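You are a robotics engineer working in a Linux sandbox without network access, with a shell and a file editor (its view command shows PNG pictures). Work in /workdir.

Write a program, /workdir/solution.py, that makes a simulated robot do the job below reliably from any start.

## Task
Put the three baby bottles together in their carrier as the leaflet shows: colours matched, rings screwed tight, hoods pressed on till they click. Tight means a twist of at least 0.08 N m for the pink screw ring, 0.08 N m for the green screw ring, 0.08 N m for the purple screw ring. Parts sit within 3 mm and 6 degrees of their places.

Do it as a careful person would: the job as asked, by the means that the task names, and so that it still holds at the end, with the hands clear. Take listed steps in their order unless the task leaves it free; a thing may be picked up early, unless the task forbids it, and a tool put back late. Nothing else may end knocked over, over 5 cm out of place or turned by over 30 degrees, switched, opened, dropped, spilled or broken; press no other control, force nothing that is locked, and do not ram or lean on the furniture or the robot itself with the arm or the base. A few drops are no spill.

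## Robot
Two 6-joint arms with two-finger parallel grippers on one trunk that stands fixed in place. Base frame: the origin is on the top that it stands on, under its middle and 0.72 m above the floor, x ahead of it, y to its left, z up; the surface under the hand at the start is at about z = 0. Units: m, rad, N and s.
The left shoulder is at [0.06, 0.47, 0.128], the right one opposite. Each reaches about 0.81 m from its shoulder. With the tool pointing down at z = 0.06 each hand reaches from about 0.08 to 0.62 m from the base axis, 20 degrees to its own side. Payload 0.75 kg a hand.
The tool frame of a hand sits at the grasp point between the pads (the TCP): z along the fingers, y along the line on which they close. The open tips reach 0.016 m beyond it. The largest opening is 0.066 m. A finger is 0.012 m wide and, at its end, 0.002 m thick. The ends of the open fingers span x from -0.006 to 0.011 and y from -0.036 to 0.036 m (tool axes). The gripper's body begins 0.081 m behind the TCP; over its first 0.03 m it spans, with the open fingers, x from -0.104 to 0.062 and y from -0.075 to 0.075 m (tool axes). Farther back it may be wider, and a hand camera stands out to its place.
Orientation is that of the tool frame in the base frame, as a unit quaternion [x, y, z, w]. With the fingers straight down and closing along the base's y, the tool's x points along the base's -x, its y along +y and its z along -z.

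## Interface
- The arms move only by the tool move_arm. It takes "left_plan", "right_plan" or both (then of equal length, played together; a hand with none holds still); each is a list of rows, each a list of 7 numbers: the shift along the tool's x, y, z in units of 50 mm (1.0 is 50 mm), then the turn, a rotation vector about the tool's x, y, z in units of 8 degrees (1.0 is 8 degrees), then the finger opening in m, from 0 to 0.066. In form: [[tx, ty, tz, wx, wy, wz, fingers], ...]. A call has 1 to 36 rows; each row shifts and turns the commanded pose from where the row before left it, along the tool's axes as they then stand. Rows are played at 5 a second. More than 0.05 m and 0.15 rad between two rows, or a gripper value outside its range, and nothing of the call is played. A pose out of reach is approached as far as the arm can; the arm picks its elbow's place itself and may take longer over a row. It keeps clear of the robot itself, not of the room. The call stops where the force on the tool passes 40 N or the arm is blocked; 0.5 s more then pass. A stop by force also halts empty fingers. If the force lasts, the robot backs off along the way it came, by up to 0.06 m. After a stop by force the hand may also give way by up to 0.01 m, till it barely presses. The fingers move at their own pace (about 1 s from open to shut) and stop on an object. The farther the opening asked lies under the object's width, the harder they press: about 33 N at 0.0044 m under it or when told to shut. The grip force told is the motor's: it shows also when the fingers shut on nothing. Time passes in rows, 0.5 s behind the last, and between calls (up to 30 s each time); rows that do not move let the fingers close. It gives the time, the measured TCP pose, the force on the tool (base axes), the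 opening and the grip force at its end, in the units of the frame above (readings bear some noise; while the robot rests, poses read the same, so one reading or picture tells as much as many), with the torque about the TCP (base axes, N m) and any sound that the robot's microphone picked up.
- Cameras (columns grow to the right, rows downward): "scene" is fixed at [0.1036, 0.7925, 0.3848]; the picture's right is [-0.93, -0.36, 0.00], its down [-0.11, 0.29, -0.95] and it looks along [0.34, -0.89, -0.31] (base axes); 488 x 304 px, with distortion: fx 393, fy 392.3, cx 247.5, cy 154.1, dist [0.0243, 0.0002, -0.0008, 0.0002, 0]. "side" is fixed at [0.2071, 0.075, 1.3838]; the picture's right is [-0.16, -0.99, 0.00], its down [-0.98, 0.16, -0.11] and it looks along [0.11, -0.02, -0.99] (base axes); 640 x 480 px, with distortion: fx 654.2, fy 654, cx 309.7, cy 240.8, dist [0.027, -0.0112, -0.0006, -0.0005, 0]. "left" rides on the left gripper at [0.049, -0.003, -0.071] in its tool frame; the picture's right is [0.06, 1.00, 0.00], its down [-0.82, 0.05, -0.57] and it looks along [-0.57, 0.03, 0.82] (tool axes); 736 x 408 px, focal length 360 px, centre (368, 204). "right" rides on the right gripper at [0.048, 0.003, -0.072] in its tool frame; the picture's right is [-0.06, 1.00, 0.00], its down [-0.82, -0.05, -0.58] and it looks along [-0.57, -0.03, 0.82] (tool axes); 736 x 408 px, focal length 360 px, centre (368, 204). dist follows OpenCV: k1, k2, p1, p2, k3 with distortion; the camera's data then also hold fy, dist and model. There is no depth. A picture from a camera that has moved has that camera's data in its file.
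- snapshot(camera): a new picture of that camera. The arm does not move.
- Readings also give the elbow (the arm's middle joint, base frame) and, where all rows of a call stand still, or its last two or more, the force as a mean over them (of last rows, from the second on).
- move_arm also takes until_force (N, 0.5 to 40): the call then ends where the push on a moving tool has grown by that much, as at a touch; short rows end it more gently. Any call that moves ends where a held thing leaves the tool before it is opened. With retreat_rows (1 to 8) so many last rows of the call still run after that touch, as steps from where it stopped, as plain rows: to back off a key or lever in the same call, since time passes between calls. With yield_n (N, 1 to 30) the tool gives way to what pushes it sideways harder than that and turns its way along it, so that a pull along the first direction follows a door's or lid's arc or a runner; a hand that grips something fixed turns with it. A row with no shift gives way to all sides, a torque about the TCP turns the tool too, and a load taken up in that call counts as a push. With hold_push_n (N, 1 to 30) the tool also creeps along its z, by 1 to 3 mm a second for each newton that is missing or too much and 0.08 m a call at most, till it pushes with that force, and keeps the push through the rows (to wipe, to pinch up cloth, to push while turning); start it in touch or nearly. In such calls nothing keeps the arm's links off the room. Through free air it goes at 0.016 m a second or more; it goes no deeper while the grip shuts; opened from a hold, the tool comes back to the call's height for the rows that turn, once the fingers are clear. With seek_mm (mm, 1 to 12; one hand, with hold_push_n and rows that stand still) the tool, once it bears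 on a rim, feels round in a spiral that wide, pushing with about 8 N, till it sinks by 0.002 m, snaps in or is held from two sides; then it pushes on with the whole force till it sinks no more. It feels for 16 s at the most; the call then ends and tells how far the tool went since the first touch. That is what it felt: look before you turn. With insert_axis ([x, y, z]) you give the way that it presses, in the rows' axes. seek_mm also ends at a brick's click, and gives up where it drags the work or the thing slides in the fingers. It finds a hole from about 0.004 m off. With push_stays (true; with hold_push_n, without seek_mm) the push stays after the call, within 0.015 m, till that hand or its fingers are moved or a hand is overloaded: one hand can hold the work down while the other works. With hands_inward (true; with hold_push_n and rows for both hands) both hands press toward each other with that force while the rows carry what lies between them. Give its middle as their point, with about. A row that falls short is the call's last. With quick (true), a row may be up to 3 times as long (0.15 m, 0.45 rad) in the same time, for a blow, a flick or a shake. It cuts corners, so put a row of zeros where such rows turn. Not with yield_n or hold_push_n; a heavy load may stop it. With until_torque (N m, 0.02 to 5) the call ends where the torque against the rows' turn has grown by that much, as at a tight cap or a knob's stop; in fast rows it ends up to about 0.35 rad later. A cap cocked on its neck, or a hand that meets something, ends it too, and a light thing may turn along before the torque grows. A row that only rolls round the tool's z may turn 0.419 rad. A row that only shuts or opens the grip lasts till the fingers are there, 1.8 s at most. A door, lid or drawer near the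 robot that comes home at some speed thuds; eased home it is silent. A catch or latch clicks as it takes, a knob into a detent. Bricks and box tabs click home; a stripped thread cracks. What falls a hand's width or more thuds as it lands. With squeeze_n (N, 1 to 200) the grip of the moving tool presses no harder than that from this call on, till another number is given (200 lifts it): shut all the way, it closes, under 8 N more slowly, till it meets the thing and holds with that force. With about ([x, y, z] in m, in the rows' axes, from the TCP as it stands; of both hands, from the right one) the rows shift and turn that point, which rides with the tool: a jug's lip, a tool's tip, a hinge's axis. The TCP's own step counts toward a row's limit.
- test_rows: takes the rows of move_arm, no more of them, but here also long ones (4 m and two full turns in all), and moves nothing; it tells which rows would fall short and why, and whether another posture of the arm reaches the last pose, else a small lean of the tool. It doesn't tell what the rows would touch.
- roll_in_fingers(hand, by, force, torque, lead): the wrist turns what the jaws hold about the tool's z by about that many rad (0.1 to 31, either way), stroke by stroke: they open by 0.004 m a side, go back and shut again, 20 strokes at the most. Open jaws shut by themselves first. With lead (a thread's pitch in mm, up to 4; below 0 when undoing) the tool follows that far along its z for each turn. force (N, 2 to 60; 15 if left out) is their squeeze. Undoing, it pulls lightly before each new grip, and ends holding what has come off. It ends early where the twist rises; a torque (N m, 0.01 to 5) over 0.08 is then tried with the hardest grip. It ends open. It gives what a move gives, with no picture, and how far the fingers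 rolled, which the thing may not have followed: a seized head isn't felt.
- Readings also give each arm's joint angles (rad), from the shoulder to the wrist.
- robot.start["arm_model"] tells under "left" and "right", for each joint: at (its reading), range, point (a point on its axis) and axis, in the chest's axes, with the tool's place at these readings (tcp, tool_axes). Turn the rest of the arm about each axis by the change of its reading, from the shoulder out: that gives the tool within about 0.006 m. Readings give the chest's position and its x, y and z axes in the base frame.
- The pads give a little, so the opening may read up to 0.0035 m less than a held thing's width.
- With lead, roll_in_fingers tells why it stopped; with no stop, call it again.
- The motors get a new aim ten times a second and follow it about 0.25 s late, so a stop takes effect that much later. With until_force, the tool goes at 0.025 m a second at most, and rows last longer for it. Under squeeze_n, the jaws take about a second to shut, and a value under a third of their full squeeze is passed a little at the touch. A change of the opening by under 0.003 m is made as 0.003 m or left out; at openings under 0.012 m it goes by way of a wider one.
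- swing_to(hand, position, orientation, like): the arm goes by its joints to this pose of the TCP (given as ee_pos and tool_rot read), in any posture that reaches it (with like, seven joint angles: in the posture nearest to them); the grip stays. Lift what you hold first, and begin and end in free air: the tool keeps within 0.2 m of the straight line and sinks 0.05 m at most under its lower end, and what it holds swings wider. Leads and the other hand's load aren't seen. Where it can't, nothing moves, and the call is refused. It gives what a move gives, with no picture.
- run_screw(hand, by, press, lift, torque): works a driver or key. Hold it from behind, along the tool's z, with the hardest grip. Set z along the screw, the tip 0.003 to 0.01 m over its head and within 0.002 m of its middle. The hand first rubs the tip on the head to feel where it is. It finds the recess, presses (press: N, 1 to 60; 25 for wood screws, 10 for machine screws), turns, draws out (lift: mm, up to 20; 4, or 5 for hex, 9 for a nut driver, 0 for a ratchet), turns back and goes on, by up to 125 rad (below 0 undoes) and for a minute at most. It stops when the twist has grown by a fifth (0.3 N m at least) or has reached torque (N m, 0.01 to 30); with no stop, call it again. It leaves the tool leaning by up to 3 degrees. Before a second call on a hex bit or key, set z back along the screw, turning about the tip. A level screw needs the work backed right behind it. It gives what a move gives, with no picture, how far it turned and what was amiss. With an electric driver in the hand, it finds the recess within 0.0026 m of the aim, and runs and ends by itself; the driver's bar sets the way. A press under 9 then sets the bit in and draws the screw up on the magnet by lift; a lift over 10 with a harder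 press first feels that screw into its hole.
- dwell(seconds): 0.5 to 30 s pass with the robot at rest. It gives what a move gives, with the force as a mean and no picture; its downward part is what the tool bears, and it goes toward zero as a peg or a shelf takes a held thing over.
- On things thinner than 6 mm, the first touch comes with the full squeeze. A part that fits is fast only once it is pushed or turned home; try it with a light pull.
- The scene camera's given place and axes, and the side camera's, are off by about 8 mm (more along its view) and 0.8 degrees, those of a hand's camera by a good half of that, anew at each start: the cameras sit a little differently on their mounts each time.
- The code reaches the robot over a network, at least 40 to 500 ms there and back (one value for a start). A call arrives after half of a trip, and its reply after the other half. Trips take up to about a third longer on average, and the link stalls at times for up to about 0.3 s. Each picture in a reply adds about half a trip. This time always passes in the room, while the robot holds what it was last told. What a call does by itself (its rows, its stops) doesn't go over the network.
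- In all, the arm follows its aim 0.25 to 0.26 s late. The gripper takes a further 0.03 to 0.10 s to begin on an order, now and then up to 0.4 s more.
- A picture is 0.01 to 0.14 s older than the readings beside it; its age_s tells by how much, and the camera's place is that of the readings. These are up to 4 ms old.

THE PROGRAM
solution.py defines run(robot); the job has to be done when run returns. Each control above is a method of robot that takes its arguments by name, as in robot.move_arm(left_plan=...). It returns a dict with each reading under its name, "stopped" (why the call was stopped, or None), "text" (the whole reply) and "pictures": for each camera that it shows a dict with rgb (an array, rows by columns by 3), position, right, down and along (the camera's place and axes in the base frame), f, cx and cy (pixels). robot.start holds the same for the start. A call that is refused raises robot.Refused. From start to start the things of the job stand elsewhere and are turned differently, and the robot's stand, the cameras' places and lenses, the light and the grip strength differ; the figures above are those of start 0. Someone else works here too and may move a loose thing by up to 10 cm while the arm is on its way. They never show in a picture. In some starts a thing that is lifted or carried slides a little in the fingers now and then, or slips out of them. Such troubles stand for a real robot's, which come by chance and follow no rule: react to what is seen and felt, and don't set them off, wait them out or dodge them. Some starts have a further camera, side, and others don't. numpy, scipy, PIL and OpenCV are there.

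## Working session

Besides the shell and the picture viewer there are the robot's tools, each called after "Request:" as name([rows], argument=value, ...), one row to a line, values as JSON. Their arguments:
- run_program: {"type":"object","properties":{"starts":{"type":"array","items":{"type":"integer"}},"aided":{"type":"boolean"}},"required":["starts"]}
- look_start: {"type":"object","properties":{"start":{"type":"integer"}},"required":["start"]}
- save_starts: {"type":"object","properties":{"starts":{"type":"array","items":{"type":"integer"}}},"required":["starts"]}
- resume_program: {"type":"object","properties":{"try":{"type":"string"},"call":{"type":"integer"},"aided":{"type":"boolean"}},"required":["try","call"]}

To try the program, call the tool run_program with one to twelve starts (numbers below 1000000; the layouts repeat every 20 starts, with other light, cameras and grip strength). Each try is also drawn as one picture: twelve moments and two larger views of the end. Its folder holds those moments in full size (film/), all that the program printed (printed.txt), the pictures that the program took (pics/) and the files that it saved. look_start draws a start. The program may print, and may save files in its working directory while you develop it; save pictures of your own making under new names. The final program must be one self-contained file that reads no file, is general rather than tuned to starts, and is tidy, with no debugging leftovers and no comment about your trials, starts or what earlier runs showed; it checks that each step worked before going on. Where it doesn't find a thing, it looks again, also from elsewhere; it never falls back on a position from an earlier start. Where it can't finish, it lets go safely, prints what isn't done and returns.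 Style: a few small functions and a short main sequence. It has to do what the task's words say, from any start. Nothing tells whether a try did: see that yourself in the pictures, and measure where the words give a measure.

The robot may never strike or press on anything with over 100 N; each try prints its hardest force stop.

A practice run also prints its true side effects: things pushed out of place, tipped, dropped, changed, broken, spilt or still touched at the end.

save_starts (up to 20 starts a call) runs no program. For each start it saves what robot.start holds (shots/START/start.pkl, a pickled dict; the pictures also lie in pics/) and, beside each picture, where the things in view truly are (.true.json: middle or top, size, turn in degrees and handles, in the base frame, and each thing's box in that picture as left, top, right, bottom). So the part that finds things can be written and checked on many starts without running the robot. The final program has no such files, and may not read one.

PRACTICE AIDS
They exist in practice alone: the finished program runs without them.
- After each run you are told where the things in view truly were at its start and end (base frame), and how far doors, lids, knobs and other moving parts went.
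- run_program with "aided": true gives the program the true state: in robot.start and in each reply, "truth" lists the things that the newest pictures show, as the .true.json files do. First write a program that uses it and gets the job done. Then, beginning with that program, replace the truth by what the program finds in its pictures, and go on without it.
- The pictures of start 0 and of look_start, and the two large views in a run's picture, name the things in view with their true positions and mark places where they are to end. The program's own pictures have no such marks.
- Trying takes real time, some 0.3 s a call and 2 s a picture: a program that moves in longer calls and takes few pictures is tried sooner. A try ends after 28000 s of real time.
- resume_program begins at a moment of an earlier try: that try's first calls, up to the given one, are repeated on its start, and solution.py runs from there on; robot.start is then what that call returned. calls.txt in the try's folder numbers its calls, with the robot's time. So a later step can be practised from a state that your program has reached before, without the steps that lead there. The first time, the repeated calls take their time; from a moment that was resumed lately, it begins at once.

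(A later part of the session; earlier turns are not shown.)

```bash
        total = total + cv2.remap(layer, spots[..., 0], spots[..., 1], cv2.INTER_LINEAR, borderMode=cv2.BORDER_REPLICATE) / 3
    return total


def strongest(steps, offsets, window):
    """Offset and height of each profile's best peak, favouring those near the middle."""
    rows = np.arange(len(steps))
    k = np.clip(np.argmax(steps * np.exp(-0.5 * (offsets / window) ** 2), 1), 1, len(offsets) - 2)
    for _ in range(2):
        k = np.clip(k + np.argmax([steps[rows, k - 1], steps[rows, k], steps[rows, k + 1]], 0) - 1, 1, len(offsets) - 2)
    before, peak, after = steps[rows, k - 1], steps[rows, k], steps[rows, k + 1]
    fine = np.clip((before - after) / (2 * np.minimum(before - 2 * peak + after, -1e-6)), -1, 1)
    return offsets[k] + (offsets[1] - offsets[0]) * fine, peak * (peak >= np.maximum(before, after))


def find_edges(view, thing, window, others=()):
    """Pair the thing's contour with edges in the picture: points, pixels, normals, and the number tried.

    Wide windows look for the border of the thing's colour, narrow ones for any sharp edge.
    """
    points, pixels, normals, outline = view.visible_contour(thing, others)
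    if window > 3:
        points, pixels, normals = points[outline], pixels[outline], normals[outline]
    if len(points) == 0:
        return points, pixels, normals, 0
    offsets = np.arange(-window - 2, window + 2.1, 0.5)
    if window > 3:
        profile = scan(view.tint(thing.colour), pixels, normals, offsets)
        shift, height = strongest(np.maximum(profile[:, :-6] - profile[:, 6:], 0), offsets[3:-3], window)
        found = height > 70
    else:
        profile = scan(view.image, pixels, normals, offsets)
        shift, height = strongest(np.linalg.norm(profile[:, 2:] - profile[:, :-2], axis=2), offsets[1:-1], window)
        found = height > 4
    pixels = pixels + normals * shift[:, None]
    found &= view.lookup(view.free, pixels)
    return points[found], pixels[found], normals[found], len(points)


def misfit(view, points, pixels, normals):
    return ((view.project(points) - pixels) * normals).sum(1)


def robust_step(errors, jacobian, scale, drift, spread):
    """One Gauss-Newton step that discounts outliers and holds drift (from a prior) within its spread."""
    weighted = jacobian.T / (scale ** 2 + errors ** 2) / 4
    return -np.linalg.solve(weighted @ jacobian + np.diag(spread ** -2.0), weighted @ errors + drift / spread ** 2)


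def fit(views, things, others=(), slack=(0.01, 0.01, 0.3), windows=(14, 8, 4, 2.5, 1.5, 1.5)):
    """Move things, as one rigid group, onto their edges in the views.

    slack is how far they may plausibly be off: sideways, in height and in tilt.
    """
    spread = np.array([slack[0], slack[0], slack[1], slack[2], slack[2], max(slack[2], 0.1)])
    first = group = upright(np.mean([thing.middle for thing in things], 0))
    members = [group.inverse() @ thing.pose for thing in things]
    for window in windows:
        matches = [(view, *find_edges(view, thing, window, [*others, *(t for t in things if t is not thing)])[:3])
                   for view in views for thing in things]
        matches = [(view, group.inverse().apply(points), pixels, normals) for view, points, pixels, normals in matches]
        for scale in (window, window / 2, window / 3, window / 3):
            errors, jacobian = [], []
            for view, local, pixels, normals in matches:
                points = group.apply(local)
                slopes = view.slopes(points, normals)
                errors.append(misfit(view, points, pixels, normals))
                jacobian.append(np.hstack([slopes, np.cross(points - group.p, slopes)]))
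            group = group.twisted(robust_step(np.concatenate(errors), np.vstack(jacobian), scale, first.twist_to(group), spread))
        for thing, member in zip(things, members):
            thing.pose = group @ member


def agreement(views, thing, others=(), tolerance=1.2):
    """The share of the thing's visible outline that has its colour inside and an edge at the right place."""
    good = tried = 0
    for view in views:
        _, pixels, normals, outline = view.visible_contour(thing, others)
        pixels, normals = pixels[outline], normals[outline]
        if len(pixels) < 10:
            continue
        offsets = np.arange(-4, 4.1, 0.5)
        profile = scan(view.image, pixels, normals, offsets)
        shift, height = strongest(np.linalg.norm(profile[:, 2:] - profile[:, :-2], axis=2), offsets[1:-1], 2)
        coloured = scan(view.tint(thing.colour), pixels, normals, np.array([-6, -4, -2.5])).max(1) > 100
        good += (coloured & (height > 4) & (abs(shift) < tolerance)).sum()
        tried += len(pixels)
    return good / (tried + 10)


def template_scores(views, kind, colour, places):
    """For upright things at many places: how well the colour ends at their outline, over all views."""
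    shape = SHAPES[kind]
    heights = np.linspace(0.15, 0.85, 3) * shape.height
    total, count = np.zeros(len(places)), np.zeros(len(places))
    for view in views:
        away = unit((places - view.camera.p) * [1, 1, 0])
        aside = np.cross(UP, away)
        pairs = [(UP * h + side * aside * shape.radius_at(h), side * aside) for h in heights for side in (1, -1)]
        sight = unit(places - view.camera.p)
        over = np.cross(sight, aside)
        for side in (1, -1):
            extent = shape.profile @ np.array([abs((over * away).sum(1)), side * over[:, 2]])
            pairs += [(side * over * extent.max(0)[:, None], side * over)] * 2
        for rim, outward in pairs:
            inner, outer = view.project(places + rim - 0.004 * outward), view.project(places + rim + 0.005 * outward)
            seen = view.lookup(view.free, inner) & view.lookup(view.free, outer)
            total += seen * (view.lookup(view.tint(colour), inner) / 255) * (1 - view.lookup(view.tint(colour), outer) / 255)
            count += seen
    return total / (count + 4)


def best_places(places, scores, count, apart=0.02):
    """The highest local peaks of a score map."""
    scores, peaks = scores.copy(), []
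    while len(peaks) < count and len(scores) and scores.max() > 0.2:
        peaks.append(places[scores.argmax()])
        scores[np.linalg.norm(places - peaks[-1], axis=1) < apart] = 0
    return peaks


def coloured_places(views, kind, colour):
    """The places on the table where a thing of this kind would stand in a patch of its colour."""
    x, y = np.meshgrid(np.arange(0.0, 0.64, 0.004), np.arange(-0.62, 0.62, 0.004))
    places = np.column_stack([x.ravel(), y.ravel(), np.full(x.size, MAT_TOP * 0.75)])
    votes, seen = np.zeros(len(places)), np.zeros(len(places))
    for view in views:
        pixels = view.project(places + UP * SHAPES[kind].height / 2)
        free = view.lookup(view.free, pixels)
        votes += free & (view.lookup(cv2.dilate(view.tint(colour), np.ones((31, 31), np.uint8)), pixels) > 128)
        seen += free
    return places[votes > 0.5 * seen]


def facing(views, thing, most=4):
    """The views that show the most of a thing."""
    amounts = [len(view.visible_contour(thing)[0]) / np.linalg.norm(view.camera.p - thing.middle) for view in views]
    return [views[k] for k in np.argsort(amounts)[::-1][:most] if amounts[k] > 0]


def search(views, kind, colour, count, others):
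    """Candidates for things of one kind and colour that stand on the table: (agreement, thing), best first."""
    places = coloured_places(views, kind, colour)
    for other in others:
        places = places[np.linalg.norm((places - other.middle)[:, :2], axis=1) > other.shape.radius + 0.008]
    found = []
    for place in best_places(places, template_scores(views, kind, colour, places), count + 2):
        thing = Thing(kind, colour, upright(place))
        best = facing(views, thing)
        if best:
            fit(best, [thing], others, (0.01, 0.005, 0.3), (8, 6, 4, 2.5, 2))
            found.append((agreement(best, thing, others, 1.6), thing))
    return sorted(found, key=lambda candidate: -candidate[0])

E
cat > 30_arm.py <<'E'

# ---------------------------------------------------------------- arms

UPPER_ARM, FOREARM, HAND = np.array([0.05955, 0, 0.3]), 0.3, 0.1997
FINGERS_DOWN = np.diag([-1.0, 1, -1])
JOINT_LOW = np.array([-3.0, -1.75, 0.27, -2.2, 0.2, -2.95])
JOINT_HIGH = np.array([3.0, 1.19, 2.95, 2.2, 2.15, 2.95])
# Calibration: joint offsets (6), shift (3) and tilt (2) of the arm's foot, shift (3) and turn (3) of its camera.
CALIBRATION_SPREAD = np.r_[0.015, 0.01, 0.01, 0.04, 0.04, 0.03, 0.006, 0.006, 0.003, 0.006, 0.006, [0.006] * 3, [0.01] * 3]


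def picture_axes(picture):
    return Rotation.from_matrix(np.column_stack([picture["right"], picture["down"], picture["along"]])).as_matrix()


class Arm:
    """One arm: its kinematics, what its readings mean in truth, and its motion against joint friction."""

    def __init__(self, robot, side):
        self.robot, self.side = robot, side
        self.mirror = np.array([-1, 1, 1, -1, 1, -1]) if side == "left" else np.ones(6)
        self.shoulder = np.add(robot.start["chest position"], robot.start["arm_model"][side]["point"][1])
        self.calibration = np.zeros(len(CALIBRATION_SPREAD))
        self.lags = np.array([[-0.003, -0.008, -0.008, -0.003, -0.003, -0.004], [0.003, 0.008, 0.008, 0.003, 0.003, 0.004]])
        self.grip, self.held = WIDE_OPEN, None
        self.read(robot.start)
        self.aim = self.joints.copy()
        self.aim_known = False
        picture = robot.start["pictures"][side]
        model = self.nominal(np.delete(robot.start["arm_model"][side]["at"], 2) * self.mirror)
        self.given_mount = model.inverse() @ Pose(np.array(picture["position"]), picture_axes(picture))

    def nominal(self, q):
        R = spin(2, q[0]) @ spin(1, q[1])
        p = self.shoulder + R @ UPPER_ARM
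        R = R @ spin(1, q[2] - np.pi / 2)
        p = p + R[:, 0] * FOREARM
        R = R @ spin(0, q[3]) @ spin(1, q[4]) @ spin(0, q[5]) @ spin(1, np.pi / 2)
        return Pose(p + R[:, 2] * HAND, R)

    def foot(self, calibration):
        tilt = turn([*calibration[9:11], 0])
        return Pose(self.shoulder + calibration[6:9] - tilt @ self.shoulder, tilt)

    def tool_at(self, q, calibration=None):
        """Where the tool truly is at these joint readings."""
        calibration = self.calibration if calibration is None else calibration
        return self.foot(calibration) @ self.nominal(q + calibration[:6])

    def mount(self, calibration=None):
        return self.given_mount.twisted((self.calibration if calibration is None else calibration)[11:])

    @property
    def tool(self):
        return self.tool_at(self.joints)

    def solve(self, tool):
        """The joint readings that truly put the tool there, or None where that is out of reach."""
        pose = self.foot(self.calibration).inverse() @ tool
        wrist, upper = pose.p - HAND * pose.axis - self.shoulder, np.linalg.norm(UPPER_ARM)
        cosine = (wrist @ wrist - upper ** 2 - FOREARM ** 2) / (2 * upper * FOREARM)
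        if abs(cosine) >= 1:
            return None
        bend, kink = np.arccos(cosine), np.arctan2(UPPER_ARM[0], UPPER_ARM[2])
        waist = np.arctan2(wrist[1], wrist[0])
        lift = np.arctan2(np.hypot(*wrist[:2]), wrist[2]) - np.arctan2(FOREARM * np.sin(bend), upper + FOREARM * cosine) - kink
        rest = (spin(2, waist) @ spin(1, lift + bend + kink - np.pi / 2)).T @ pose.R @ spin(1, -np.pi / 2)
        wrist_angles = np.arctan2(rest[1, 0], -rest[2, 0]), np.arccos(np.clip(rest[0, 0], -1, 1)), np.arctan2(rest[0, 1], rest[0, 2])
        q = np.r_[waist, lift, bend + kink, wrist_angles] - self.calibration[:6]
        return q if np.all((q > JOINT_LOW) & (q < JOINT_HIGH)) else None

    def attitude(self, point, tilt=0, roll=0, lean=0):
        """Fingers down over point, then tilted away from the shoulder, leant sideways and rolled (degrees)."""
        heading = np.arctan2(*(point - self.shoulder)[1::-1])
        tilt, roll, lean = np.radians([tilt, roll, lean])
        return spin(2, heading) @ spin(1, -tilt) @ spin(0, lean) @ FINGERS_DOWN @ spin(2, roll)

    def jacobian(self, q):
        here = self.nominal(q)
        return np.column_stack([here.twist_to(self.nominal(q + 1e-5 * step)) / 1e-5 for step in np.eye(6)])

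    def read(self, reply):
        """Take in a reply; the rounded joint angles are sharpened with the finer position reading."""
        self.reply = reply
        q = np.delete(reply[f"{self.side}_joint angles"], 2) * self.mirror
        jacobian = self.jacobian(q)[:3]
        gap = reply[f"{self.side}_ee_pos"] - self.nominal(q).p
        self.joints = q + jacobian.T @ np.linalg.solve(jacobian @ jacobian.T + 0.01 * np.eye(3), gap)
        self.opening = reply[f"{self.side}_opening"]

    def look(self):
        picture = self.robot.snapshot(camera=self.side)["pictures"][self.side]
        here, jacobian = self.nominal(self.joints), self.jacobian(self.joints)
        gap = here.twist_to(Pose(here.p, picture_axes(picture) @ self.given_mount.R.T))
        joints = self.joints + jacobian.T @ np.linalg.solve(jacobian @ jacobian.T + 0.01 * np.eye(6), gap)
        return View(picture, self, joints, self.opening)

    def play(self, aims, **options):
        """Command these joint aims, one a row. Returns the last reply."""
        poses = [self.nominal(q) for q in (self.aim, *aims)]
        steps = [a.inverse() @ b for a, b in zip(poses, poses[1:])]
        rows = [[*map(float, np.r_[step.p / 0.05, np.degrees(rotvec(step.R)) / 8, self.grip])] for step in steps]
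        for first in range(0, len(rows), 36):
            self.read(self.robot.move_arm(**{f"{self.side}_plan": rows[first:first + 36]}, **options))
            if self.reply["stopped"] or "out of reach" in self.reply["text"]:
                self.aim, self.aim_known = self.joints.copy(), False
                return self.reply
        self.aim = np.array(aims[-1])
        return self.reply

    def take_aim(self):
        """Give the arm an absolute aim where it stands, so that relative rows have a known start."""
        pose = self.nominal(self.joints)
        like = np.insert(self.joints * self.mirror, 2, 0)
        self.aim = self.joints.copy()
        self.read(self.robot.swing_to(hand=self.side, position=pose.p.tolist(), like=like.tolist(),
                                      orientation=Rotation.from_matrix(pose.R).as_quat().tolist()))
        self.aim_known = True

    def follow(self, path, pace=0.03, rest=1, **options):
        """Run through joint waypoints, about pace metres a row, leading each joint by its known lag."""
        start, goals = self.joints.copy(), []
        for a, b in zip([start, *path], path):
            size = self.nominal(a).twist_to(self.nominal(b))
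            size = max(np.linalg.norm(size[:3]), np.linalg.norm(size[3:]) / 3.5, abs(b - a)[:3].max() / 4)
            rows = int(size / pace) + 1
            goals += [a + (b - a) * (k + 1) / rows for k in range(rows)]
        lead, aims, last, way = self.aim - start, [], start, np.zeros(6)
        for goal in goals:
            way = np.where(abs(goal - last) > 2e-4, np.sign(goal - last), way)
            lead = np.where(way > 0, self.lags[1], np.where(way < 0, self.lags[0], lead))
            aims.append(goal + lead)
            last = goal
        self.play(aims + aims[-1:] * rest, **options)
        return start, way

    def glide(self, path, pace=0.03):
        """Follow a path through free air, and learn the joints' lags from where it ends."""
        start, way = self.follow(path, pace)
        if self.reply["stopped"]:
            raise Trouble(f"the {self.side} arm was stopped: {self.reply['stopped']}")
        if self.aim_known:
            lag = self.aim - self.joints
            for row, sign in zip(self.lags, (-1, 1)):
                moved = (way == sign) & (sign * (self.joints - start) > 4e-4)
                row += np.where(moved, 0.6, 0) * (np.clip(lag, -0.04, 0.04) - row)
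                row += np.where((way == sign) & (abs(self.joints - start) <= 4e-4), np.clip(path[-1] - self.joints, -0.003, 0.003), 0)

    def line(self, tool, step=0.012):
        """Joint waypoints of a straight move of the tool, or None if part of it is out of reach."""
        here = self.tool
        twist = here.twist_to(tool)
        count = int(max(np.linalg.norm(twist[:3]), np.linalg.norm(twist[3:]) / 5) / step) + 1
        path = [self.solve(here.twisted(twist * (k + 1) / count)) for k in range(count)]
        return None if path[-1] is None else [q for q in path if q is not None]

    def slide(self, tool, pace=0.02):
        path = self.line(tool)
        if path is None:
            raise Trouble(f"the {self.side} hand cannot reach {np.round(tool.p, 3)}")
        self.glide(path, pace)

    def settle(self, tool, tolerance=0.0005, tries=6):
        """Nudge the tool onto a pose close by, in spite of friction."""
        for _ in range(tries):
            error = self.tool.twist_to(tool)
            if max(np.linalg.norm(error[:2]), abs(error[2]) / 2, np.linalg.norm(error[3:]) / 20) < tolerance:
                return
            self.slide(tool)

    def set_grip(self, opening, squeeze=200):
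        self.grip = opening
        self.play([self.aim] * 3, squeeze_n=squeeze)

E
cat > 40_calib.py <<'E'

# ---------------------------------------------------------------- calibration and survey

# Looks at the carrier: distance (m), then tilt, roll and lean of the tool (degrees).
CALIBRATION_LOOKS = [(0.36, 0, -60, 0), (0.27, 25, -80, 15), (0.22, 20, -30, -18), (0.3, 42, 0, 0), (0.2, 10, 10, 15),
                     (0.33, 20, 40, 25), (0.25, 15, 80, -10), (0.34, -5, 30, -22), (0.26, -5, -20, 5)]


def viewpoint(arm, point, distance, tilt=0, roll=0, lean=0, off_axis=16):
    """Joints that put point in the picture's middle column, off_axis degrees from the line of the fingers."""
    sight = np.array([-np.sin(np.radians(off_axis)), 0, np.cos(np.radians(off_axis))])
    for extra in (0, 5, -8, 10, -16, 15, 20, 25, 30, 35, 40):
        R = arm.attitude(point, tilt + extra, roll, lean)
        q = arm.solve(Pose(point - R @ (sight * distance + arm.mount().p), R))
        if q is not None:
            return q
    return None


def carrier_sockets(place):
    """The sockets of a carrier at (x, y, heading)."""
    along = np.array([-np.sin(place[2]), np.cos(place[2]), 0])
    return [Thing("socket", colour, upright(np.r_[place[:2], SOCKET_FLOOR] + along * SOCKET_PITCH * k))
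            for colour, k in zip(COLOURS, (1, 0, -1))]


def rim_map(view, colour, places):
    """For a socket at each place: the share of its rim in view that has its colour, less that of its surroundings."""
    angles = np.linspace(0, 2 * np.pi, 12, endpoint=False)
    circle = np.column_stack([np.cos(angles), np.sin(angles), 0 * angles])
    rims = view.project(places[:, None] + 0.028 * circle + UP * 0.026)
    around = view.project(places[:, None] + 0.047 * circle + UP * 0.018)
    seen = view.lookup(view.free, rims)
    tint = view.tint(colour)
    return (seen * view.lookup(tint, rims)).sum(1) / 255 / (seen.sum(1) + 3) - view.lookup(tint, around).mean(1) / 255


def find_carrier(view):
    """Where one picture shows three sockets in a row: (score, (x, y, heading))."""
    step = 0.004
    x, y = np.meshgrid(np.arange(0.1, 0.62, step), np.arange(-0.45, 0.45, step), indexing="ij")
    places = np.column_stack([x.ravel(), y.ravel(), np.full(x.size, SOCKET_FLOOR)])
    pink, green, purple = (cv2.dilate(rim_map(view, colour, places).reshape(x.shape), np.ones((3, 3))) for colour in COLOURS)
    best = (-1, None)
    for heading in np.radians(np.arange(0, 360, 4)):
        shift = np.round(np.array([-np.sin(heading), np.cos(heading)]) * SOCKET_PITCH / step).astype(int)
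        maps = np.array([np.roll(pink, -shift, (0, 1)), green, np.roll(purple, shift, (0, 1))])
        scores = cv2.GaussianBlur((maps.mean(0) + maps.min(0)) / 2, (0, 0), 1)
        if scores.max() > best[0]:
            best = (scores.max(), np.array([*places[scores.argmax(), :2], heading]))
    return best


def finger_edges(views):
    """The fingers' edges in the tool frame, paired with those in the pictures' common foreground."""
    view = views[0]
    backdrop = np.log(np.percentile([v.image.mean(2) for v in views], 80, axis=0) + 5).astype(np.float32)
    pieces = [(k, t) for k, count in ((0, 20), (2, 8), (3, 30)) for t in np.linspace(0.1, 0.9, count)]
    local, ahead = (np.array([outline[k] + (outline[k + 1] - outline[k]) * (t + lead)
                              for outline in (finger_outline(view.opening, side) for side in (1, -1)) for k, t in pieces])
                    for lead in (0, 0.01))
    first = view.camera
    for window in (45, 30, 15, 6, 3, 2):
        points = view.tool.apply(local)
        pixels = view.project(points)
        normals = unit(view.project(view.tool.apply(ahead)) - pixels)[:, ::-1] * [1, -1] * -np.sign(local[:, 1:2])
        offsets = np.arange(-window - 2, window + 2.1, 0.5)
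        profile = scan(backdrop, pixels, normals, offsets)
        shift, height = strongest(np.maximum(profile[:, 2:] - profile[:, :-2], 0), offsets[1:-1], window)
        pixels = pixels + normals * shift[:, None]
        keep = (height > 0.08) & np.all((pixels > 3) & (pixels < view.size - 4), 1)
        for scale in (window, window / 2, window / 4):
            slopes = -view.slopes(points[keep], normals[keep])
            jacobian = np.hstack([slopes, np.cross(points[keep] - view.camera.p, slopes)])
            errors = misfit(view, points[keep], pixels[keep], normals[keep])
            view.camera = view.camera.twisted(robust_step(errors, jacobian, scale, first.twist_to(view.camera), CALIBRATION_SPREAD[11:]))
    view.arm.calibration[11:] = view.arm.given_mount.twist_to(view.tool.inverse() @ view.camera)
    for other in views:
        other.relocate()
    return view, local[keep], pixels[keep], normals[keep]


def socket_edges(view, place):
    """The sockets' edges in the carrier's frame, paired with those in one picture; None if they are not seen."""
    sockets = carrier_sockets(place)
    x, y = np.meshgrid(*[np.arange(-0.07, 0.071, 0.003)] * 2)
    shifts = np.column_stack([x.ravel(), y.ravel(), 0 * x.ravel()])
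    shift = shifts[np.argmax(sum(rim_map(view, s.colour, s.pose.p + shifts) for s in sockets))]
    for socket in sockets:
        socket.pose = socket.pose.shifted(shift)
    fit([view], sockets, (), (0.01, 0.01, 0.07), (14, 10, 6, 4, 2.5, 1.5))
    if sorted(agreement([view], socket, sockets) for socket in sockets)[1] < 0.5:
        return None
    carrier = sockets[1].pose @ Pose(np.zeros(3), spin(2, place[2]))
    points, pixels, normals = (np.vstack(part) for part in list(zip(*[find_edges(view, s, 1.5, sockets)[:3] for s in sockets])))
    return view, carrier.inverse().apply(points), pixels, normals


def calibrate(arms, place, on_sockets, on_fingers):
    """Adjust both arms' calibrations and the carrier's place so that all paired edges agree."""
    size = len(CALIBRATION_SPREAD)
    spread = np.r_[CALIBRATION_SPREAD, CALIBRATION_SPREAD, 1, 1, 1]
    state = np.r_[arms[0].calibration, arms[1].calibration, place]

    def seen_from_camera(view, on_hand, state):
        calibration = state[arms.index(view.arm) * size:][:size]
        if on_hand:
            return view.arm.mount(calibration).inverse()
        carrier = Pose(np.r_[state[-3:-1], SOCKET_FLOOR], spin(2, state[-1]))
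        return (view.arm.tool_at(view.joints, calibration) @ view.arm.mount(calibration)).inverse() @ carrier

    def errors_at(state, match, on_hand):
        view, local, pixels, normals = match
        points = seen_from_camera(view, on_hand, state).apply(local)
        return ((points[:, :2] / points[:, 2:] * view.focal + view.centre - pixels) * normals).sum(1)

    matches = [(match, False) for match in on_sockets] + [(match, True) for match in on_fingers]
    for scale in (20, 6, 2, 1, 0.5, 0.5):
        errors = np.concatenate([errors_at(state, *match) for match in matches])
        jacobian = np.column_stack([np.concatenate([errors_at(state + 1e-6 * step, *match) for match in matches]) - errors
                                    for step in np.eye(len(state))]) / 1e-6
        state = state + robust_step(errors, jacobian, scale, np.r_[state[:-3], 0, 0, 0], spread)
    arms[0].calibration, arms[1].calibration = state[:size], state[size:2 * size]
    return state[-3:], np.median(abs(errors))

E
cat > ../x_survey.py <<'E'
def run(robot):
    robot=_Rec(robot)
    arms=[Arm(robot,'left'),Arm(robot,'right')]
    def park(a):
        p=np.array([.25,np.sign(a.shoulder[1])*.40,.27]); a.glide([a.solve(Pose(p,a.attitude(p,5)))])
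    for a in arms: a.take_aim(); print(a.reply['text'][:200], (a.aim-a.joints)*1000)
    park(arms[1])
    a=arms[0]; a.glide([viewpoint(a,np.array([.38,0,.03]),.42,20,0,0,20)]); v=a.look()
    t=time.time(); score,place=find_carrier(v); print(score,place,time.time()-t)
    for a in arms:
        s=np.sign(a.shoulder[1])
        for d,tilt,roll,lean in CALIBRATION_LOOKS:
            q=viewpoint(a,np.r_[place[:2],.04],d,tilt,roll*s,lean*s)
            if q is None: print('none'); continue
            a.glide([q]); print(a.side,a.tool.p,'err',(q-a.joints)*1000,'lag',(a.aim-a.joints)*1000); a.look()
        for x,y in ((.47,.25),(.36,.3),(.2,.05),(.2,.27)):
            q=viewpoint(a,np.array([x,place[1]+s*y,.02]),.38,-12,0,0,24)
            if q is None: print('none'); continue
            a.glide([q]); print(a.side,a.tool.p,'err',(q-a.joints)*1000); a.look()
        for k in range(6):
            p=np.array([.36,s*.05,.17])+np.random.default_rng(k).uniform(-.04,.04,3); T=Pose(p,a.attitude(p,15)); a.glide([a.solve(T.shifted(UP*.04))]); a.slide(T)
            for j in range(4):
                print(k,j,(a.tool.twist_to(T)*1000).round(1),((a.solve(T)-a.joints)*1000).round(1),'lag',((a.aim-a.joints)*1000).round(1)); a.slide(T)
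        print(a.lags*1000); park(a)
E
cat > ../build.sh <<'E'
#!/bin/bash
# dev build: src + recorder + given experiment file ; no argument: final build
cd /workdir
if [ -z "$1" ]; then cat w/src/*.py > solution.py; else (cat w/src/*.py w/rec.py; echo "import time; np.set_printoptions(precision=4, suppress=True, linewidth=200)"; cat "$@") > solution.py; fi
cat w/src/*.py > w/lib.py
python3 -m py_compile solution.py
E
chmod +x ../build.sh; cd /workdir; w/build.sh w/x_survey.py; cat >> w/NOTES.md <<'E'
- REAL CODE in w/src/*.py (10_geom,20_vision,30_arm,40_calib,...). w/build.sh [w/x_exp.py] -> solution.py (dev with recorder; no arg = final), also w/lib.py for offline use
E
python3 - <<'E'
import sys,pickle; sys.path.insert(0,'/workdir/w')
from lib import *
np.set_printoptions(precision=3,suppress=True)
class Rb: start=pickle.load(open('shots/0/start.pkl','rb'))
for s in ('left','right'):
  a=Arm(Rb,s); print(a.solve(a.tool)-a.joints); sg=np.sign(a.shoulder[1])
  for y in (-.11,-.01,.09):
    print(s,y,[None if q is None else a.tool_at(q).p.round(2).tolist() for q in (viewpoint(a,np.array([.385,y,.04]),d,t,r*sg,l*sg) for d,t,r,l in CALIBRATION_LOOKS)])
E
```

```text
[ 0. -0.  0.  0.  0.  0.]
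left -0.11 [[0.29, -0.02, 0.29], [0.28, -0.07, 0.2], [0.39, -0.04, 0.16], [0.31, 0.04, 0.18], [0.34, -0.08, 0.15], [0.27, -0.05, 0.25], [0.4, -0.04, 0.19], [0.43, 0.05, 0.24], [0.33, -0.05, 0.2]]
left -0.01 [[0.31, 0.03, 0.31], [0.28, 0.02, 0.2], [0.39, 0.06, 0.16], [0.29, 0.13, 0.18], [0.35, -0.0, 0.16], [0.26, 0.04, 0.25], [0.4, 0.05, 0.2], [0.44, 0.12, 0.26], [0.35, 0.01, 0.21]]
left 0.09 [[0.32, 0.1, 0.31], [0.28, 0.11, 0.2], [0.38, 0.16, 0.16], [0.28, 0.22, 0.18], [0.35, 0.09, 0.16], [0.26, 0.12, 0.25], [0.4, 0.15, 0.2], [0.45, 0.2, 0.27], [0.37, 0.08, 0.22]]
[ 0. -0.  0. -0. -0.  0.]
right -0.11 [[0.33, -0.1, 0.31], [0.28, -0.12, 0.19], [0.38, -0.18, 0.16], [0.27, -0.24, 0.18], [0.35, -0.11, 0.15], [0.25, -0.14, 0.25], [0.39, -0.18, 0.2], [0.45, -0.22, 0.27], [0.36, -0.1, 0.22]]
right -0.01 [[0.31, -0.05, 0.3], [0.28, -0.03, 0.19], [0.38, -0.08, 0.16], [0.29, -0.15, 0.18], [0.35, -0.02, 0.15], [0.26, -0.06, 0.25], [0.4, -0.07, 0.2], [0.44, -0.14, 0.26], [0.35, -0.03, 0.21]]
right 0.09 [[0.29, 0.01, 0.29], [0.28, 0.06, 0.19], [0.39, 0.02, 0.16], [0.3, -0.06, 0.18], [0.34, 0.07, 0.15], [0.26, 0.03, 0.25], [0.4, 0.02, 0.19], [0.43, -0.07, 0.24], [0.33, 0.04, 0.2]]
```

```bash
cd /workdir; ls; ls w w/src runs; wc -l w/src/* w/*.py
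```

```text
__pycache__
pics
runs
shots
solution.py
start0
w
runs:
002_start0
003_start0
003_start1
003_start2
004_start0

w:
a.png
base.py
build.sh
e1.py
e2.py
e3.py
fing.py
fitkin.py
geo.py
kin.py
lag.py
ld.py
lib.py
mont.py
mounts.pkl
mounts2.pkl
pnp.py
prof.py
rec.py
scene0.png
scene1.png
side0.png
side1.png
side2.png
side3.png
src
t.py
truth.py
vis0.py
x_survey.py

w/src:
10_geom.py
20_vision.py
30_arm.py
40_calib.py
   183 w/src/10_geom.py
   243 w/src/20_vision.py
   174 w/src/30_arm.py
   125 w/src/40_calib.py
    36 w/base.py
    21 w/e1.py
    22 w/e2.py
    23 w/e3.py
    49 w/fing.py
    44 w/fitkin.py
    22 w/geo.py
    33 w/kin.py
    19 w/lag.py
    13 w/ld.py
   725 w/lib.py
    11 w/mont.py
    47 w/pnp.py
    42 w/prof.py
    14 w/rec.py
     9 w/t.py
    12 w/truth.py
    82 w/vis0.py
    24 w/x_survey.py
  1973 total
```

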